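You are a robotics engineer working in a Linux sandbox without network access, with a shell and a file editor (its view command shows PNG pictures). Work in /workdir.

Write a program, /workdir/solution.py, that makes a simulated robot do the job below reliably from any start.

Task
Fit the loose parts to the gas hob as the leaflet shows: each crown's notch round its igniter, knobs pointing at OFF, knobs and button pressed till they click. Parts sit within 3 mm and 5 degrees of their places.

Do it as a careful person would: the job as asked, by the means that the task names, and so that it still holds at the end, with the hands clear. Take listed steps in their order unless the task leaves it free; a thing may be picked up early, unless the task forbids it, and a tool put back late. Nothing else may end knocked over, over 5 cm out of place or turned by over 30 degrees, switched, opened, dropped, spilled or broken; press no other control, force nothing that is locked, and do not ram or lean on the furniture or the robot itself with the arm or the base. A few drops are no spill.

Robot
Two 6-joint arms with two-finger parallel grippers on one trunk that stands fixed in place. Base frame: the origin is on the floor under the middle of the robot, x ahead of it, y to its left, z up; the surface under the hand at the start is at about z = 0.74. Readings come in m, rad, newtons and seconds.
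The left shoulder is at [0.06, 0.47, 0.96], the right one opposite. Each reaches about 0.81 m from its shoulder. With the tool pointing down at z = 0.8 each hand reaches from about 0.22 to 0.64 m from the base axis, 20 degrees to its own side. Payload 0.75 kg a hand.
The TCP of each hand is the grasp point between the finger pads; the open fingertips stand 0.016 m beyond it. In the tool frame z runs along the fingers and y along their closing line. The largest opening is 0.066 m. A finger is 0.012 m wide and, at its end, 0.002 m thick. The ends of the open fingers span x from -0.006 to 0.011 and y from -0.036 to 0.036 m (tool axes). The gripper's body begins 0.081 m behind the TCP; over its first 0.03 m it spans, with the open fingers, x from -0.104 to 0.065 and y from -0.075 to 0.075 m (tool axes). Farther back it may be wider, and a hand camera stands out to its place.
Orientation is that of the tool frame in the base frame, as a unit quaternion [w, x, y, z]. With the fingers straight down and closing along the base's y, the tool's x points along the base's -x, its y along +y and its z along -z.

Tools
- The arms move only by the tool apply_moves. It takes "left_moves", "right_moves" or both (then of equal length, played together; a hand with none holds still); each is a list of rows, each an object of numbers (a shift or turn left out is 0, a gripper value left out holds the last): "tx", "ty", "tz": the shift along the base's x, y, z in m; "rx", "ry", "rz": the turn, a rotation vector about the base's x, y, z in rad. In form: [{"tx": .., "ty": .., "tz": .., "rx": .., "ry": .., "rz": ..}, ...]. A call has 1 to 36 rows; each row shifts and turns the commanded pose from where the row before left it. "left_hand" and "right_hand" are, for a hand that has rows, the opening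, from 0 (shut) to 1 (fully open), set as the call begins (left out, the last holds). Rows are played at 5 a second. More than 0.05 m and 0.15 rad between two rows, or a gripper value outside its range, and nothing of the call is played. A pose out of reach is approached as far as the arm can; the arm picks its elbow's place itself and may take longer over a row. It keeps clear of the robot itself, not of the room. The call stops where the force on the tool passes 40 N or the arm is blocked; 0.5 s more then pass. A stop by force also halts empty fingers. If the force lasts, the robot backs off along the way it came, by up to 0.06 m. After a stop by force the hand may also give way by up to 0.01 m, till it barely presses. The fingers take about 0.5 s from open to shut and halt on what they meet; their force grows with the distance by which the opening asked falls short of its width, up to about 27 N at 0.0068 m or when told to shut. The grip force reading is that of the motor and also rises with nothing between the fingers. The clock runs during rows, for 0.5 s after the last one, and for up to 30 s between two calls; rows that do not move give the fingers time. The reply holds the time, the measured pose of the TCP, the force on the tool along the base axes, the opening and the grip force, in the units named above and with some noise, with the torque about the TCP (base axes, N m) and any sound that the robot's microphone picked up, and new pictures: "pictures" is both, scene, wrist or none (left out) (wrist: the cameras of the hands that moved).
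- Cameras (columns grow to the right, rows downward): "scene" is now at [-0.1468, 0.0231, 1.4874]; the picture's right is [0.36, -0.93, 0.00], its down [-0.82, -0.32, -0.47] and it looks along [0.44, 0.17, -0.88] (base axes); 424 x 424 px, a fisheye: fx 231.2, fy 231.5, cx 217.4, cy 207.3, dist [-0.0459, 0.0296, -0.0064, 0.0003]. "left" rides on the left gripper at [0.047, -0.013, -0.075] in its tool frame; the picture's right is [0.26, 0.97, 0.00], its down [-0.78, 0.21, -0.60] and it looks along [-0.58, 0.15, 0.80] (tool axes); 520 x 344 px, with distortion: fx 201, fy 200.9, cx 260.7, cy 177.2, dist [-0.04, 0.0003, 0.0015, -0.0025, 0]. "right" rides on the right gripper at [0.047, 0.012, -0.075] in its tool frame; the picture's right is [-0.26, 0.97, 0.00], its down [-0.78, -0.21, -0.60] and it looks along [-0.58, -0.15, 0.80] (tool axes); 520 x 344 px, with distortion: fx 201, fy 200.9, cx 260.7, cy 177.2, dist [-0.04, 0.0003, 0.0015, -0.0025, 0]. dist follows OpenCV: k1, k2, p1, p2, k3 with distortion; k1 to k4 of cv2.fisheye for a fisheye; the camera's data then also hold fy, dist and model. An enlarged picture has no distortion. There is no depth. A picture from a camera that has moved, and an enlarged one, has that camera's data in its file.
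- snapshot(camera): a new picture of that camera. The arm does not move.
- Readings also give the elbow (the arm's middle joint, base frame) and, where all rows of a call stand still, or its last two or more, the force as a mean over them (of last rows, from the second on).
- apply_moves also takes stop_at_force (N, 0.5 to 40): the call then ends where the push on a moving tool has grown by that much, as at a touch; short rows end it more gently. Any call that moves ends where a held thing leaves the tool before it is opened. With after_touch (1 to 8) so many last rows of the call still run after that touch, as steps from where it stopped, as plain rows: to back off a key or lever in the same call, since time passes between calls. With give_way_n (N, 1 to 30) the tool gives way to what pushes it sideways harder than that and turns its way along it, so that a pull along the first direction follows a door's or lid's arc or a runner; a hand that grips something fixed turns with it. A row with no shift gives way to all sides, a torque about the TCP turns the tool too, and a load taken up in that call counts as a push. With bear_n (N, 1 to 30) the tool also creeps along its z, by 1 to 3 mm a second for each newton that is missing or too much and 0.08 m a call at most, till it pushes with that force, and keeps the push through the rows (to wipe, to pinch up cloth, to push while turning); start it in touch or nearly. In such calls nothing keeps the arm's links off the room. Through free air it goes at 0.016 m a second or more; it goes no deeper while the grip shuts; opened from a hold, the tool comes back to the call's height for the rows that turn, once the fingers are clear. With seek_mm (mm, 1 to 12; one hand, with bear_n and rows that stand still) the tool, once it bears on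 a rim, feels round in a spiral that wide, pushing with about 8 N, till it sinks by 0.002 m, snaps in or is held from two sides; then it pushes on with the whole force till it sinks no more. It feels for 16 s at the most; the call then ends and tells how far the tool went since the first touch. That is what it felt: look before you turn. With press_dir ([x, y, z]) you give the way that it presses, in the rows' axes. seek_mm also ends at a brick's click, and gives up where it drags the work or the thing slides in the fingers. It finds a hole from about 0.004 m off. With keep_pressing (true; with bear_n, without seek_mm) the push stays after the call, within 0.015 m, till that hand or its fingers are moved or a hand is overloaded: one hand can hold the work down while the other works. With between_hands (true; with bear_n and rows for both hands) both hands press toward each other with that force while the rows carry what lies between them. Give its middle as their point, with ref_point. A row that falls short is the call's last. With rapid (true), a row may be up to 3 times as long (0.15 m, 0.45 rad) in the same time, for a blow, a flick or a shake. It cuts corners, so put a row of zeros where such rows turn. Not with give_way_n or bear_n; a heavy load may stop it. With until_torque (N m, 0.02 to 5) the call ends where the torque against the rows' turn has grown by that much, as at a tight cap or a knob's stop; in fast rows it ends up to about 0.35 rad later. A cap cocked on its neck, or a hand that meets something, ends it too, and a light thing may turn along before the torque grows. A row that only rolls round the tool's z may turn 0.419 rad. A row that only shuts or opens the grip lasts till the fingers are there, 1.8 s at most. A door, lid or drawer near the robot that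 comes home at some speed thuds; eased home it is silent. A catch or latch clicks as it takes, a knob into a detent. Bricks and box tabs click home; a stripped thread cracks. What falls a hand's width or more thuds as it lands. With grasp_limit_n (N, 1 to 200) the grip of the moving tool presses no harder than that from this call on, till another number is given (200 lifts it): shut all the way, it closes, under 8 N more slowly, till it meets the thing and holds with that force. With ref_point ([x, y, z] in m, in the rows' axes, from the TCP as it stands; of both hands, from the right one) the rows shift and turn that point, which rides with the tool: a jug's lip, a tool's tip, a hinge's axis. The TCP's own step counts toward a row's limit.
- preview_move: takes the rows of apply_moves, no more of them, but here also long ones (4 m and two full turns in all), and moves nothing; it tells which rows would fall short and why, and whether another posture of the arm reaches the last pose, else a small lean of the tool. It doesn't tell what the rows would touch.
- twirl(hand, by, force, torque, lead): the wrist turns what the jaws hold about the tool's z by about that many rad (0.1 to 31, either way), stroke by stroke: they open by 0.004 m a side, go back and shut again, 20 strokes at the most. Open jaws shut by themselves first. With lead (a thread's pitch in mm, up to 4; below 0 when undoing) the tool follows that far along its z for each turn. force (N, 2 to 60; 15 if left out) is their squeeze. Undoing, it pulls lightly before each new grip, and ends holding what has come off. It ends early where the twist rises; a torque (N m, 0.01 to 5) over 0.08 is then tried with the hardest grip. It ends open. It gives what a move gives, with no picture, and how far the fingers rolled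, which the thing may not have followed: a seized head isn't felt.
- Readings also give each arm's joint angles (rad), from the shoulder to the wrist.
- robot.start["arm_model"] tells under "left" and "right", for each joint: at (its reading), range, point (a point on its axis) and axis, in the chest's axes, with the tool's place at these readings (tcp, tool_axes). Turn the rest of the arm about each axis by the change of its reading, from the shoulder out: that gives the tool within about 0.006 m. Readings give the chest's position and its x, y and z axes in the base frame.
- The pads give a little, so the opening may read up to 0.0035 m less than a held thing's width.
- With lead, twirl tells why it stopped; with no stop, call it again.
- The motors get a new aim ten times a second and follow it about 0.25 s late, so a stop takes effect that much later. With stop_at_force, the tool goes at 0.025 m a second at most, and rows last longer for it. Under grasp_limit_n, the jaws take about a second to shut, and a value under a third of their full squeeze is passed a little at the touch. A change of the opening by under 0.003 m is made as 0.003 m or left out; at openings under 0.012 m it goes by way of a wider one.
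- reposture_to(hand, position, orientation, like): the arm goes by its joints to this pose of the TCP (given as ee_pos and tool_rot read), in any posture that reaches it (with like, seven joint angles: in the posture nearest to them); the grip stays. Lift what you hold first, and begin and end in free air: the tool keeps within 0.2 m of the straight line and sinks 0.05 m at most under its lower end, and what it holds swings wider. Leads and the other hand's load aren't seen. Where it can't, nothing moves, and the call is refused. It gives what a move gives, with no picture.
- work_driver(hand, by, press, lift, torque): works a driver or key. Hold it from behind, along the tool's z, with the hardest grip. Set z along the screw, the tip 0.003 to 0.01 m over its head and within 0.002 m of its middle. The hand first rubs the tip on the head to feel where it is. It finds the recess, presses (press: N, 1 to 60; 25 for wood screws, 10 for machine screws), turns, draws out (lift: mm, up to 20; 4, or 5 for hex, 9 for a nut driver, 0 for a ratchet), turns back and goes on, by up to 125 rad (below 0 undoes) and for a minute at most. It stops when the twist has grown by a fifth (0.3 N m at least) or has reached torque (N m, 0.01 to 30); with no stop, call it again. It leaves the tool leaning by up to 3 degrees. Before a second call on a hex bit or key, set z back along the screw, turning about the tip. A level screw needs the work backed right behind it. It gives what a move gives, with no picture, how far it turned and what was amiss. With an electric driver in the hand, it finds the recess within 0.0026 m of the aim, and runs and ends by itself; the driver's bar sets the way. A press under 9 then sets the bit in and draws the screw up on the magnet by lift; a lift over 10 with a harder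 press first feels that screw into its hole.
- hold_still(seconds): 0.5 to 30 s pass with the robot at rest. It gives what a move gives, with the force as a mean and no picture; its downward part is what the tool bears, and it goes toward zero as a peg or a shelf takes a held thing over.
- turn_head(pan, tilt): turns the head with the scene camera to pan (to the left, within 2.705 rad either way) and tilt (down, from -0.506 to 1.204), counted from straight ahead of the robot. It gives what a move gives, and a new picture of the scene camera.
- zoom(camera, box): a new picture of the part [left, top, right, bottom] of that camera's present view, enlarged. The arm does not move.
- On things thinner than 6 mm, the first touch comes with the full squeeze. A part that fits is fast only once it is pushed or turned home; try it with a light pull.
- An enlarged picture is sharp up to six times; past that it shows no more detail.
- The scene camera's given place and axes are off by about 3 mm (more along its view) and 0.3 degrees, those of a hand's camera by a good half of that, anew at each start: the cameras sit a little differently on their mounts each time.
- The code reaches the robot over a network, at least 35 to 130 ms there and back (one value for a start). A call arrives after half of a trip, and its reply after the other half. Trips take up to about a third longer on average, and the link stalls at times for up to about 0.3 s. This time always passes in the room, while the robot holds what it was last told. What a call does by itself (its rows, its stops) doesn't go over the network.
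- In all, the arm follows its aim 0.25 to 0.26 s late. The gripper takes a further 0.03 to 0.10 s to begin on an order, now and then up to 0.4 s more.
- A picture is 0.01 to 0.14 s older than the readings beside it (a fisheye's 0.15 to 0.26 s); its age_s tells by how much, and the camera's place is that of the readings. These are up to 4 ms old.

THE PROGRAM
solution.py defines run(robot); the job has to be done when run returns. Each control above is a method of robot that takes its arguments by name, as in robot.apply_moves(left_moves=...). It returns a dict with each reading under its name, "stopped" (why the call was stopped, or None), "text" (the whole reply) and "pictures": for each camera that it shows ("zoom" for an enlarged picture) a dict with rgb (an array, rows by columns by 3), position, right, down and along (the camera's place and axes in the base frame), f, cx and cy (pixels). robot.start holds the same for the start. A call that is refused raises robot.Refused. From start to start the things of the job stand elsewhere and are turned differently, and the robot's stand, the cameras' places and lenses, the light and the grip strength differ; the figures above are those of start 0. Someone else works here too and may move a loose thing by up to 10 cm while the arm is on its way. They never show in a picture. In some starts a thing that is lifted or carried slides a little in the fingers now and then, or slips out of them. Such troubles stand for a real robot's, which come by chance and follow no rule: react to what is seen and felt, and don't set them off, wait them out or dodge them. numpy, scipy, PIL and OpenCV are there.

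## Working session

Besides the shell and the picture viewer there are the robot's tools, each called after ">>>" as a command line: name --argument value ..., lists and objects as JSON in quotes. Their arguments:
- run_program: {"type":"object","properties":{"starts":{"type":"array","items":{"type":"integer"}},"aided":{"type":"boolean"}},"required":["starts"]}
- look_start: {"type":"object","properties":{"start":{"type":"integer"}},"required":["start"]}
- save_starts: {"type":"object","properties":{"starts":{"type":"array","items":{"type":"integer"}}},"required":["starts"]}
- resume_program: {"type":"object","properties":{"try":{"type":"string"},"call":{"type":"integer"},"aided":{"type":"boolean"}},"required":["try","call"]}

Start 0 reads:
clock: 0.0
left_ee_pos: [0.2704, 0.1024, 1.0781]
left_tool_rot: [-0.004, 0.002, 1.0, 0.007]
left_ft_force: [0.1, 0.5, 0.2]
left_ft_torque: [0.01, 0.06, 0.01]
left_grip_width: 0.0659
left_finger_force: 0.0
left_joint angles: [1.051, 0.243, 0.0, 1.192, 0.0, 1.724, 1.047]
left_elbow: [0.124, 0.357, 1.2371]
right_ee_pos: [0.313, -0.1634, 1.057]
right_tool_rot: [-0.004, -0.002, 1.0, -0.006]
right_ft_force: [0.2, -0.5, 0.1]
right_ft_torque: [0.0, 0.0, -0.02]
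right_grip_width: 0.0659
right_finger_force: 0.0
right_joint angles: [0.88, 0.14, 0.0, 1.403, 0.0, 1.613, 0.876]
right_elbow: [0.1241, -0.392, 1.249]
chest position: [0.0, 0.0, 0.96]
chest axes: [[1.0, 0.0, 0.0], [0.0, 1.0, 0.0], [0.0, 0.0, 1.0]]
head pan, tilt: [0.367, 1.079]
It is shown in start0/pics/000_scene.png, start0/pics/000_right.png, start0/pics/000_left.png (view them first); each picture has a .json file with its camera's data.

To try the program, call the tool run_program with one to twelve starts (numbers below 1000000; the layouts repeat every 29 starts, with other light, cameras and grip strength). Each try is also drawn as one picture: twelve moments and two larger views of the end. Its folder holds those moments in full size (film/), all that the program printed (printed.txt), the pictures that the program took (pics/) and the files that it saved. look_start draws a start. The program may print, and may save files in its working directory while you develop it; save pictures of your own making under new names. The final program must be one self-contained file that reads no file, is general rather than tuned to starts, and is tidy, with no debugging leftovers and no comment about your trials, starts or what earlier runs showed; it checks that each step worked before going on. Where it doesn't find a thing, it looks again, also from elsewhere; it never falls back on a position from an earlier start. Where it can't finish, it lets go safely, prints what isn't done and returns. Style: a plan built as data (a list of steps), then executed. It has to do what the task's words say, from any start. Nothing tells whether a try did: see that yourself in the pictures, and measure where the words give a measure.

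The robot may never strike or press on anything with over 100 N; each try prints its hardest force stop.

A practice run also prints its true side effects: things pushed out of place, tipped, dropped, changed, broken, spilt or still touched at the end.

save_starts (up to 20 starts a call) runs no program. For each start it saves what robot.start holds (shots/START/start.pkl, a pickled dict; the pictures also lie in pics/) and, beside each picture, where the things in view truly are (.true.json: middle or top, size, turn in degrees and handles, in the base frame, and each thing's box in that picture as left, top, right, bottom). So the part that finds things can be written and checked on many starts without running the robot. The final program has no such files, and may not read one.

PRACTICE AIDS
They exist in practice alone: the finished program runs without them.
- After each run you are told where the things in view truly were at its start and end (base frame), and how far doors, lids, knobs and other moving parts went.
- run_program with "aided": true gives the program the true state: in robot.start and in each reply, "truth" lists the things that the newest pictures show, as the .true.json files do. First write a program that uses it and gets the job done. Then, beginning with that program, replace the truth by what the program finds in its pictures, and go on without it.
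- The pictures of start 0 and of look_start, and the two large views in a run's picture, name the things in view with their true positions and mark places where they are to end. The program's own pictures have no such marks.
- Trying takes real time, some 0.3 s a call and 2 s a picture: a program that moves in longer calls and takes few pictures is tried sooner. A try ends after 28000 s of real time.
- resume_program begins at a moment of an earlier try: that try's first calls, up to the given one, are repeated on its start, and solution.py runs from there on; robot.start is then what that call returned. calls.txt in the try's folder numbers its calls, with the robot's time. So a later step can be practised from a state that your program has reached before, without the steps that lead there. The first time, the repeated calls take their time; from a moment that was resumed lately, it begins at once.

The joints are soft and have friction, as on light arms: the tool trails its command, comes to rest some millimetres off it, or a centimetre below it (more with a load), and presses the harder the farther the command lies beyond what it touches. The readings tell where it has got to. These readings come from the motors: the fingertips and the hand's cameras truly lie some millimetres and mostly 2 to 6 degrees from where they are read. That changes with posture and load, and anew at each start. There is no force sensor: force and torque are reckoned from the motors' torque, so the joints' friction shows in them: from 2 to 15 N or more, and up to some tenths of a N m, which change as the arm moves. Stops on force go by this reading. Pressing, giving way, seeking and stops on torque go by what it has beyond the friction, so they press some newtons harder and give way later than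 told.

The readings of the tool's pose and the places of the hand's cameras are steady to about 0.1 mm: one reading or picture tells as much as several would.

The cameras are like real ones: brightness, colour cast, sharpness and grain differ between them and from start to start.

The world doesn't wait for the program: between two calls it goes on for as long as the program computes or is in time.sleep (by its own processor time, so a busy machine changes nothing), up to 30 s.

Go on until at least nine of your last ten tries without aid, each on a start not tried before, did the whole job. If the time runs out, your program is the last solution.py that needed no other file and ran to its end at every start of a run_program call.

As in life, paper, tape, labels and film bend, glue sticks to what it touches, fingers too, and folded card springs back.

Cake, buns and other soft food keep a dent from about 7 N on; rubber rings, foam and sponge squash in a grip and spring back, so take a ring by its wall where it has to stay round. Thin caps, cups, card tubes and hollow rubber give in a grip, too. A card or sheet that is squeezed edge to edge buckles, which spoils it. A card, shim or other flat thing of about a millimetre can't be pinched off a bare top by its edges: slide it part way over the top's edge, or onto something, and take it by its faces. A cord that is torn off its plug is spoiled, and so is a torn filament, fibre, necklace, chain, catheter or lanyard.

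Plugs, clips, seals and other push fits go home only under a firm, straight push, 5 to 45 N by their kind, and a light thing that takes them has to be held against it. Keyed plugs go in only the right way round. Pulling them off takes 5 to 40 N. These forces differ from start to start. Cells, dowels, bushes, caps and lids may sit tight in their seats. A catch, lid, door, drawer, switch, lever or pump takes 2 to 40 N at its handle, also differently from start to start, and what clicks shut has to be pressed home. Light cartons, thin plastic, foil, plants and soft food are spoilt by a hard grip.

```bash
cd /workdir; ls -laR . | head -50; cat start0/pics/*.json; nproc; free -g; python3 -V; pip list 2>/dev/null
```

```text
.:
total 16
drwxr-xr-x  4 agent agent 4096 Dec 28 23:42 .
drwxr-xr-x 22 root  root  4096 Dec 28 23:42 ..
drwxr-xr-x  2 agent agent 4096 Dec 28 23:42 pics
drwxr-xr-x  3 agent agent 4096 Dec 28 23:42 start0

./pics:
total 8
drwxr-xr-x 2 agent agent 4096 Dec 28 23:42 .
drwxr-xr-x 4 agent agent 4096 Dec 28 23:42 ..

./start0:
total 12
drwxr-xr-x 3 agent agent 4096 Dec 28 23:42 .
drwxr-xr-x 4 agent agent 4096 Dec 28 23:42 ..
drwxr-xr-x 2 agent agent 4096 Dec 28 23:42 pics

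./start0/pics:
total 772
drwxr-xr-x 2 agent agent   4096 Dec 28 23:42 .
drwxr-xr-x 3 agent agent   4096 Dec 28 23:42 ..
-rw-r--r-- 1 agent agent    275 Jan  1  1970 000_left.json
-rw-r--r-- 1 agent agent 298451 Jan  1  1970 000_left.png
-rw-r--r-- 1 agent agent    277 Jan  1  1970 000_right.json
-rw-r--r-- 1 agent agent 233722 Jan  1  1970 000_right.png
-rw-r--r-- 1 agent agent    275 Jan  1  1970 000_scene.json
-rw-r--r-- 1 agent agent 231307 Jan  1  1970 000_scene.png
{"position": [0.2231, 0.0886, 1.1545], "right": [-0.2521, 0.9675, 0.0167], "down": [0.7808, 0.1933, 0.5941], "along": [0.5716, 0.1628, -0.8042], "f": 201.0, "cx": 260.7, "cy": 177.2, "fy": 200.9, "dist": [-0.04, 0.0003, 0.0015, -0.0025, 0], "model": "radial", "age_s": 0.119}{"position": [0.2666, -0.1487, 1.1322], "right": [0.2532, 0.9674, -0.013], "down": [0.7815, -0.1965, 0.5922], "along": [0.5702, -0.1601, -0.8057], "f": 201.0, "cx": 260.7, "cy": 177.2, "fy": 200.9, "dist": [-0.04, 0.0003, 0.0015, -0.0025, 0], "model": "radial", "age_s": 0.106}{"position": [-0.1468, 0.0231, 1.4874], "right": [0.3583, -0.9336, 0.0], "down": [-0.823, -0.3159, -0.4721], "along": [0.4407, 0.1692, -0.8816], "f": 231.2, "cx": 217.4, "cy": 207.3, "fy": 231.5, "dist": [-0.0459, 0.0296, -0.0064, 0.0003], "model": "fisheye", "age_s": 0.238}2
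               total        used        free      shared  buff/cache   available
Mem:               3           0           3           0           0           3
Swap:              0           0           0
Python 3.13.15
```

View /workdir/start0/pics/000_scene.png

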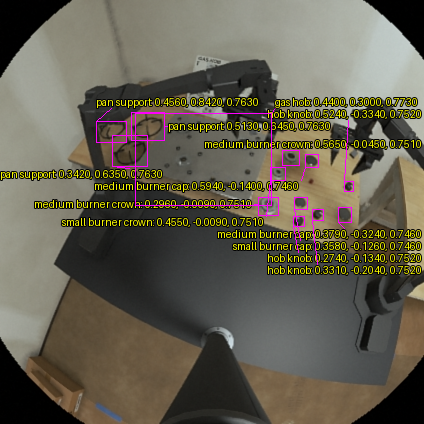

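View /workdir/start0/pics/000_right.png

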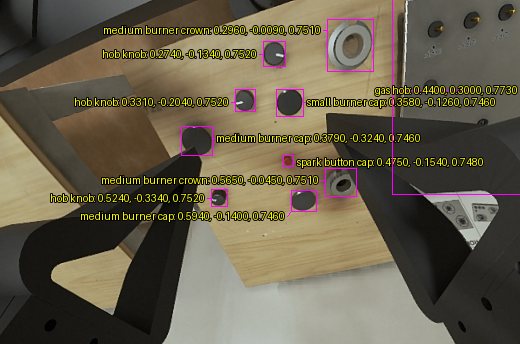

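View /workdir/start0/pics/000_left.png

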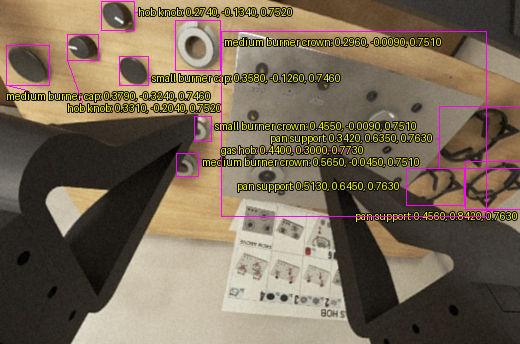

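>>> save_starts --starts '[0,1,2,3,4,5,6,7,8,9,10,11,12,13,14]'

```text
shots/0: start.pkl, pics/000_scene.true.json, pics/000_right.true.json, pics/000_left.true.json
shots/1: start.pkl, pics/000_scene.true.json, pics/000_right.true.json, pics/000_left.true.json
shots/2: start.pkl, pics/000_scene.true.json, pics/000_right.true.json, pics/000_left.true.json
shots/3: start.pkl, pics/000_scene.true.json, pics/000_right.true.json, pics/000_left.true.json
shots/4: start.pkl, pics/000_scene.true.json, pics/000_right.true.json, pics/000_left.true.json
shots/5: start.pkl, pics/000_scene.true.json, pics/000_right.true.json, pics/000_left.true.json
shots/6: start.pkl, pics/000_scene.true.json, pics/000_right.true.json, pics/000_left.true.json
shots/7: start.pkl, pics/000_scene.true.json, pics/000_right.true.json, pics/000_left.true.json
shots/8: start.pkl, pics/000_scene.true.json, pics/000_right.true.json, pics/000_left.true.json
shots/9: start.pkl, pics/000_scene.true.json, pics/000_right.true.json, pics/000_left.true.json
shots/10: start.pkl, pics/000_scene.true.json, pics/000_right.true.json, pics/000_left.true.json
shots/11: start.pkl, pics/000_scene.true.json, pics/000_right.true.json, pics/000_left.true.json
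shots/12: start.pkl, pics/000_scene.true.json, pics/000_right.true.json, pics/000_left.true.json
shots/13: start.pkl, pics/000_scene.true.json, pics/000_right.true.json, pics/000_left.true.json
shots/14: start.pkl, pics/000_scene.true.json, pics/000_right.true.json, pics/000_left.true.json
```

>>> look_start --start 1

```text
clock: 0.0
left_ee_pos: [0.3445, 0.0717, 0.9666]
left_tool_rot: [-0.005, 0.003, 1.0, 0.006]
left_ft_force: [-0.3, 0.4, -0.1]
left_ft_torque: [-0.02, 0.01, 0.0]
left_grip_width: 0.066
left_finger_force: 0.1
left_joint angles: [0.949, 0.492, 0.0, 1.18, 0.002, 1.487, 0.944]
left_elbow: [0.173, 0.3118, 1.196]
right_ee_pos: [0.4125, -0.283, 1.0394]
right_tool_rot: [-0.007, -0.001, 1.0, -0.004]
right_ft_force: [-0.5, 0.3, -0.2]
right_ft_torque: [0.02, -0.06, 0.02]
right_grip_width: 0.066
right_finger_force: 0.0
right_joint angles: [0.489, 0.145, 0.0, 1.456, 0.0, 1.557, 0.485]
right_elbow: [0.1501, -0.422, 1.2478]
chest position: [-0.0001, -0.0001, 0.96]
chest axes: [[1.0, 0.0, 0.0], [0.0, 1.0, 0.0], [0.0, 0.0, 1.0]]
head pan, tilt: [-0.098, 0.674]
pictures: runs/002_start1/pics/000_scene.png, runs/002_start1/pics/000_right.png, runs/002_start1/pics/000_left.png
```

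```bash
cd /workdir; ls -R shots/0 runs; for c in scene left right; do cat shots/0/pics/000_$c.true.json; echo; done; python3 -c "
import pickle
d=pickle.load(open('shots/0/start.pkl','rb'))
for k,v in d.items():
    if k=='pictures':
        for c,p in v.items(): print(c,{a:(b if a!='rgb' else b.shape) for a,b in p.items()})
    else: print(k,repr(v))
import numpy,scipy,cv2,PIL
print(numpy.__version__,scipy.__version__,cv2.__version__,PIL.__version__)
"; python3 -c "import matplotlib" ; python3 -c "import sklearn"; python3 -c "import torch"; python3 -c "import mujoco"; which gcc g++ cc
```

```text
runs:
002_start1

runs/002_start1:
pics

runs/002_start1/pics:
000_left.json
000_left.png
000_right.json
000_right.png
000_scene.json
000_scene.png

shots/0:
pics
start.pkl

shots/0/pics:
000_left.json
000_left.png
000_left.true.json
000_right.json
000_right.png
000_right.true.json
000_scene.json
000_scene.png
000_scene.true.json
{"time_s": 0.0, "things": [{"name": "medium burner crown", "centre": [0.565, -0.045, 0.751], "size": [0.073, 0.073, 0.023], "yaw": -83.0, "tilt": 0, "foot_top_z": [0.74, 0.763], "box": [282, 150, 299, 165]}, {"name": "medium burner cap", "centre": [0.379, -0.324, 0.746], "size": [0.062, 0.062, 0.012], "yaw": -61.0, "tilt": 0, "foot_top_z": [0.74, 0.752], "box": [338, 207, 351, 222]}, {"name": "pan support", "centre": [0.342, 0.635, 0.763], "size": [0.143, 0.143, 0.046], "yaw": -93.0, "tilt": 0, "foot_top_z": [0.74, 0.786], "box": [112, 135, 147, 166]}, {"name": "medium burner crown", "centre": [0.296, -0.009, 0.751], "size": [0.073, 0.073, 0.023], "yaw": -101.0, "tilt": 0, "foot_top_z": [0.74, 0.763], "box": [258, 197, 278, 215]}, {"name": "medium burner cap", "centre": [0.594, -0.14, 0.746], "size": [0.062, 0.062, 0.012], "yaw": -74.0, "tilt": 0, "foot_top_z":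 [0.74, 0.752], "box": [305, 154, 318, 167]}, {"name": "pan support", "centre": [0.513, 0.645, 0.763], "size": [0.143, 0.143, 0.046], "yaw": -98.0, "tilt": 0, "foot_top_z": [0.74, 0.786], "box": [131, 112, 164, 140]}, {"name": "small burner crown", "centre": [0.455, -0.009, 0.751], "size": [0.059, 0.059, 0.023], "yaw": -142.0, "tilt": 0, "foot_top_z": [0.74, 0.763], "box": [270, 167, 285, 180]}, {"name": "small burner cap", "centre": [0.358, -0.126, 0.746], "size": [0.048, 0.048, 0.012], "yaw": -170.0, "tilt": 0, "foot_top_z": [0.74, 0.752], "box": [294, 197, 307, 209]}, {"name": "pan support", "centre": [0.456, 0.842, 0.763], "size": [0.143, 0.143, 0.046], "yaw": 156.0, "tilt": 0, "foot_top_z": [0.74, 0.786], "box": [96, 121, 126, 142]}, {"name": "hob knob", "centre": [0.274, -0.134, 0.752], "size": [0.036, 0.036, 0.024], "yaw": -26.0, "tilt": 0, "foot_top_z": [0.74, 0.764], "box": [293, 216, 304, 226]}, {"name": "hob knob", "centre": [0.331, -0.204, 0.752], "size": [0.036, 0.036, 0.024], "yaw": 177.0, "tilt": 0, "foot_top_z": [0.74, 0.764], "box": [312, 209, 323, 220]}, {"name": "hob knob", "centre": [0.524, -0.334, 0.752], "size": [0.036, 0.036, 0.024], "yaw": 150.0, "tilt": 0, "foot_top_z": [0.74, 0.764], "box": [344, 181, 353, 191]}, {"name": "spark button cap", "centre": [0.475, -0.154, 0.748], "size": [0.018, 0.018, 0.016], "yaw": 39.0, "tilt": 0, "foot_top_z": [0.74, 0.756]}, {"name": "gas hob", "centre": [0.44, 0.3, 0.773], "size": [0.48, 0.37, 0.067], "yaw": -90.0, "tilt": 0, "foot_top_z": [0.74, 0.807], "box": [135, 113, 271, 205]}]}
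{"time_s": 0.0, "things": [{"name": "medium burner crown", "centre": [0.565, -0.045, 0.751], "size": [0.073, 0.073, 0.023], "yaw": -83.0, "tilt": 0, "foot_top_z": [0.74, 0.763], "box": [176, 153, 198, 176]}, {"name": "medium burner cap", "centre": [0.379, -0.324, 0.746], "size": [0.062, 0.062, 0.012], "yaw": -61.0, "tilt": 0, "foot_top_z": [0.74, 0.752], "box": [6, 45, 49, 85]}, {"name": "pan support", "centre": [0.342, 0.635, 0.763], "size": [0.143, 0.143, 0.046], "yaw": -93.0, "tilt": 0, "foot_top_z": [0.74, 0.786], "box": [439, 106, 521, 168]}, {"name": "medium burner crown", "centre": [0.296, -0.009, 0.751], "size": [0.073, 0.073, 0.023], "yaw": -101.0, "tilt": 0, "foot_top_z": [0.74, 0.763], "box": [175, 20, 220, 70]}, {"name": "medium burner cap", "centre": [0.594, -0.14, 0.746], "size": [0.062, 0.062, 0.012], "yaw": -74.0, "tilt": 0, "foot_top_z": [0.74, 0.752]}, {"name": "pan support", "centre": [0.513, 0.645, 0.763], "size": [0.143, 0.143, 0.046], "yaw": -98.0, "tilt": 0, "foot_top_z": [0.74, 0.786], "box": [406, 168, 464, 205]}, {"name": "small burner crown", "centre": [0.455, -0.009, 0.751], "size": [0.059, 0.059, 0.023], "yaw": -142.0, "tilt": 0, "foot_top_z": [0.74, 0.763], "box": [194, 116, 211, 141]}, {"name": "small burner cap", "centre": [0.358, -0.126, 0.746], "size": [0.048, 0.048, 0.012], "yaw": -170.0, "tilt": 0, "foot_top_z": [0.74, 0.752], "box": [119, 56, 148, 85]}, {"name": "pan support", "centre": [0.456, 0.842, 0.763], "size": [0.143, 0.143, 0.046], "yaw": 156.0, "tilt": 0, "foot_top_z": [0.74, 0.786], "box": [465, 161, 526, 209]}, {"name": "hob knob", "centre": [0.274, -0.134, 0.752], "size": [0.036, 0.036, 0.024], "yaw": -26.0, "tilt": 0, "foot_top_z": [0.74, 0.764], "box": [101, 1, 134, 30]}, {"name": "hob knob", "centre": [0.331, -0.204, 0.752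], "size": [0.036, 0.036, 0.024], "yaw": 177.0, "tilt": 0, "foot_top_z": [0.74, 0.764], "box": [67, 34, 98, 60]}, {"name": "hob knob", "centre": [0.524, -0.334, 0.752], "size": [0.036, 0.036, 0.024], "yaw": 150.0, "tilt": 0, "foot_top_z": [0.74, 0.764]}, {"name": "spark button cap", "centre": [0.475, -0.154, 0.748], "size": [0.018, 0.018, 0.016], "yaw": 39.0, "tilt": 0, "foot_top_z": [0.74, 0.756]}, {"name": "gas hob", "centre": [0.44, 0.3, 0.773], "size": [0.48, 0.37, 0.067], "yaw": -90.0, "tilt": 0, "foot_top_z": [0.74, 0.807], "box": [221, 31, 486, 216]}]}
{"time_s": 0.0, "things": [{"name": "medium burner crown", "centre": [0.565, -0.045, 0.751], "size": [0.073, 0.073, 0.023], "yaw": -83.0, "tilt": 0, "foot_top_z": [0.74, 0.763], "box": [325, 168, 356, 196]}, {"name": "medium burner cap", "centre": [0.379, -0.324, 0.746], "size": [0.062, 0.062, 0.012], "yaw": -61.0, "tilt": 0, "foot_top_z": [0.74, 0.752], "box": [181, 126, 212, 155]}, {"name": "pan support", "centre": [0.342, 0.635, 0.763], "size": [0.143, 0.143, 0.046], "yaw": -93.0, "tilt": 0, "foot_top_z": [0.74, 0.786]}, {"name": "medium burner crown", "centre": [0.296, -0.009, 0.751], "size": [0.073, 0.073, 0.023], "yaw": -101.0, "tilt": 0, "foot_top_z": [0.74, 0.763], "box": [327, 19, 373, 71]}, {"name": "medium burner cap", "centre": [0.594, -0.14, 0.746], "size": [0.062, 0.062, 0.012], "yaw": -74.0, "tilt": 0, "foot_top_z": [0.74, 0.752], "box": [291, 190, 316, 211]}, {"name": "pan support", "centre": [0.513, 0.645, 0.763], "size": [0.143, 0.143, 0.046], "yaw": -98.0, "tilt": 0, "foot_top_z": [0.74, 0.786]}, {"name": "small burner crown", "centre": [0.455, -0.009, 0.751], "size": [0.059, 0.059, 0.023], "yaw": -142.0, "tilt": 0, "foot_top_z": [0.74, 0.763]}, {"name": "small burner cap", "centre": [0.358, -0.126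, 0.746], "size": [0.048, 0.048, 0.012], "yaw": -170.0, "tilt": 0, "foot_top_z": [0.74, 0.752], "box": [276, 89, 303, 116]}, {"name": "pan support", "centre": [0.456, 0.842, 0.763], "size": [0.143, 0.143, 0.046], "yaw": 156.0, "tilt": 0, "foot_top_z": [0.74, 0.786]}, {"name": "hob knob", "centre": [0.274, -0.134, 0.752], "size": [0.036, 0.036, 0.024], "yaw": -26.0, "tilt": 0, "foot_top_z": [0.74, 0.764], "box": [263, 41, 285, 66]}, {"name": "hob knob", "centre": [0.331, -0.204, 0.752], "size": [0.036, 0.036, 0.024], "yaw": 177.0, "tilt": 0, "foot_top_z": [0.74, 0.764], "box": [235, 89, 255, 111]}, {"name": "hob knob", "centre": [0.524, -0.334, 0.752], "size": [0.036, 0.036, 0.024], "yaw": 150.0, "tilt": 0, "foot_top_z": [0.74, 0.764], "box": [211, 189, 227, 206]}, {"name": "spark button cap", "centre": [0.475, -0.154, 0.748], "size": [0.018, 0.018, 0.016], "yaw": 39.0, "tilt": 0, "foot_top_z": [0.74, 0.756], "box": [283, 155, 293, 166]}, {"name": "gas hob", "centre": [0.44, 0.3, 0.773], "size": [0.48, 0.37, 0.067], "yaw": -90.0, "tilt": 0, "foot_top_z": [0.74, 0.807], "box": [392, -17, 541, 194]}]}
stopped None
text 'clock: 0.0\nleft_ee_pos: [0.2704, 0.1024, 1.0781]\nleft_tool_rot: [-0.004, 0.002, 1.0, 0.007]\nleft_ft_force: [0.1, 0.5, 0.2]\nleft_ft_torque: [0.01, 0.06, 0.01]\nleft_grip_width: 0.0659\nleft_finger_force: 0.0\nleft_joint angles: [1.051, 0.243, 0.0, 1.192, 0.0, 1.724, 1.047]\nleft_elbow: [0.124, 0.357, 1.2371]\nright_ee_pos: [0.313, -0.1634, 1.057]\nright_tool_rot: [-0.004, -0.002, 1.0, -0.006]\nright_ft_force: [0.2, -0.5, 0.1]\nright_ft_torque: [0.0, 0.0, -0.02]\nright_grip_width: 0.0659\nright_finger_force: 0.0\nright_joint angles: [0.88, 0.14, 0.0, 1.403, 0.0, 1.613, 0.876]\nright_elbow: [0.1241, -0.392, 1.249]\nchest position: [0.0, 0.0, 0.96]\nchest axes: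 [[1.0, 0.0, 0.0], [0.0, 1.0, 0.0], [0.0, 0.0, 1.0]]\nhead pan, tilt: [0.367, 1.079]'
clock 0.0
left_ee_pos [0.2704, 0.1024, 1.0781]
left_tool_rot [-0.004, 0.002, 1.0, 0.007]
left_ft_force [0.1, 0.5, 0.2]
left_ft_torque [0.01, 0.06, 0.01]
left_grip_width 0.0659
left_finger_force 0.0
left_joint angles [1.051, 0.243, 0.0, 1.192, 0.0, 1.724, 1.047]
left_elbow [0.124, 0.357, 1.2371]
right_ee_pos [0.313, -0.1634, 1.057]
right_tool_rot [-0.004, -0.002, 1.0, -0.006]
right_ft_force [0.2, -0.5, 0.1]
right_ft_torque [0.0, 0.0, -0.02]
right_grip_width 0.0659
right_finger_force 0.0
right_joint angles [0.88, 0.14, 0.0, 1.403, 0.0, 1.613, 0.876]
right_elbow [0.1241, -0.392, 1.249]
chest position [0.0, 0.0, 0.96]
chest axes [[1.0, 0.0, 0.0], [0.0, 1.0, 0.0], [0.0, 0.0, 1.0]]
head pan, tilt [0.367, 1.079]
scene {'position': array([-0.1468,  0.0231,  1.4874]), 'right': array([ 0.3583, -0.9336,  0.    ]), 'down': array([-0.823 , -0.3159, -0.4721]), 'along': array([ 0.4407,  0.1692, -0.8816]), 'f': 231.2, 'cx': 217.4, 'cy': 207.3, 'fy': 231.5, 'dist': array([-0.0459,  0.0296, -0.0064,  0.0003]), 'model': 'fisheye', 'age_s': 0.238, 'rgb': (424, 424, 3)}
right {'position': array([ 0.2666, -0.1487,  1.1322]), 'right': array([ 0.2532,  0.9674, -0.013 ]), 'down': array([ 0.7815, -0.1965,  0.5922]), 'along': array([ 0.5702, -0.1601, -0.8057]), 'f': 201.0, 'cx': 260.7, 'cy': 177.2, 'fy': 200.9, 'dist': array([-0.04  ,  0.0003,  0.0015, -0.0025,  0.    ]), 'model': 'radial', 'age_s': 0.106, 'rgb': (344, 520, 3)}
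left {'position': array([0.2231, 0.0886, 1.1545]), 'right': array([-0.2521,  0.9675,  0.0167]), 'down': array([0.7808, 0.1933, 0.5941]), 'along': array([ 0.5716,  0.1628, -0.8042]), 'f': 201.0, 'cx': 260.7, 'cy': 177.2, 'fy': 200.9, 'dist': array([-0.04  ,  0.0003,  0.0015, -0.0025,  0.    ]), 'model': 'radial', 'age_s': 0.119, 'rgb': (344, 520, 3)}
arm_model {'left': {'at': [1.05069, 0.2419, 0.00017, 1.19241, 0.00035, 1.72439, 1.04702], 'range': [[-3.05433, 3.05433], [-1.81514, 1.22173], [0.0, 0.0], [0.03491, 3.10669], [-3.05433, 3.05433], [-1.8326, 2.19911], [-3.05433, 3.05433]], 'point': [[0.06, 0.47, -0.048], [0.06, 0.47, 0.0], [0.06, 0.47, 0.0], [0.1245, 0.3575, 0.277], [0.2229, 0.1855, 0.3042], [0.2722, 0.0996, 0.3178], [0.2713, 0.1011, 0.2131]], 'axis': [[0.0, 0.0, -1.0], [0.8677, 0.497, 0.0], [0.0, 0.0, 0.0], [0.8677, 0.497, 0.0], [-0.4924, 0.8597, -0.136], [0.8678, 0.497, -0.0003], [0.0088, -0.0147, 0.9999]], 'slides': [False, False, False, False, False, False, False], 'tcp': [0.2705, 0.1025, 0.1181], 'tool_axes': [[-1.0, 0.0028, 0.008], [0.0029, 0.9999, 0.0147], [-0.008, 0.0147, -0.9999]]}, 'right': {'at': [0.88034, 0.13998, 0.0, 1.40394, 0.00052, 1.61321, 0.87581], 'range': [[-3.05433, 3.05433], [-1.81514, 1.22173], [0.0, 0.0], [0.03491, 3.10669], [-3.05433, 3.05433], [-1.8326, 2.19911], [-3.05433, 3.05433]], 'point': [[0.06, -0.47, -0.0481], [0.06, -0.47, 0.0], [0.06, -0.47, 0.0], [0.1242, -0.3922, 0.2887], [0.2516, -0.2381, 0.2941], [0.3152, -0.161, 0.2968], [0.3141, -0.1623, 0.192]], 'axis': [[0.0, 0.0, 1.0], [-0.771, 0.6369, 0.0], [0.0, 0.0, 0.0], [-0.771, 0.6369, 0.0], [0.6366, 0.7707, 0.0268], [-0.771, 0.6369, 0.0005], [-0.0103, -0.0118, -0.9999]], 'slides': [False, False, False, False, False, False, False], 'tcp': [0.3132, -0.1634, 0.0971], 'tool_axes':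 [[-0.9999, -0.0038, 0.0096], [-0.0039, 0.9999, -0.0118], [-0.0095, -0.0118, -0.9999]]}}
2.3.5 1.16.1 4.12.0 12.3.0Traceback (most recent call last):
  File "<string>", line 1, in <module>
    import matplotlib
ModuleNotFoundError: No module named 'matplotlib'
Traceback (most recent call last):
  File "<string>", line 1, in <module>
    import sklearn
ModuleNotFoundError: No module named 'sklearn'
Traceback (most recent call last):
  File "<string>", line 1, in <module>
    import torch
ModuleNotFoundError: No module named 'torch'
which: no gcc in (/usr/local/sbin:/usr/local/bin:/usr/sbin:/usr/bin:/sbin:/bin)
which: no g++ in (/usr/local/sbin:/usr/local/bin:/usr/sbin:/usr/bin:/sbin:/bin)
which: no cc in (/usr/local/sbin:/usr/local/bin:/usr/sbin:/usr/bin:/sbin:/bin)
```

>>> save_starts --starts '[15,16,17,18,19,20,21,22,23,24,25,26,27,28]'

```text
shots/15: start.pkl, pics/000_scene.true.json, pics/000_right.true.json, pics/000_left.true.json
shots/16: start.pkl, pics/000_scene.true.json, pics/000_right.true.json, pics/000_left.true.json
shots/17: start.pkl, pics/000_scene.true.json, pics/000_right.true.json, pics/000_left.true.json
shots/18: start.pkl, pics/000_scene.true.json, pics/000_right.true.json, pics/000_left.true.json
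shots/19: start.pkl, pics/000_scene.true.json, pics/000_right.true.json, pics/000_left.true.json
shots/20: start.pkl, pics/000_scene.true.json, pics/000_right.true.json, pics/000_left.true.json
shots/21: start.pkl, pics/000_scene.true.json, pics/000_right.true.json, pics/000_left.true.json
shots/22: start.pkl, pics/000_scene.true.json, pics/000_right.true.json, pics/000_left.true.json
shots/23: start.pkl, pics/000_scene.true.json, pics/000_right.true.json, pics/000_left.true.json
shots/24: start.pkl, pics/000_scene.true.json, pics/000_right.true.json, pics/000_left.true.json
shots/25: start.pkl, pics/000_scene.true.json, pics/000_right.true.json, pics/000_left.true.json
shots/26: start.pkl, pics/000_scene.true.json, pics/000_right.true.json, pics/000_left.true.json
shots/27: start.pkl, pics/000_scene.true.json, pics/000_right.true.json, pics/000_left.true.json
shots/28: start.pkl, pics/000_scene.true.json, pics/000_right.true.json, pics/000_left.true.json
```

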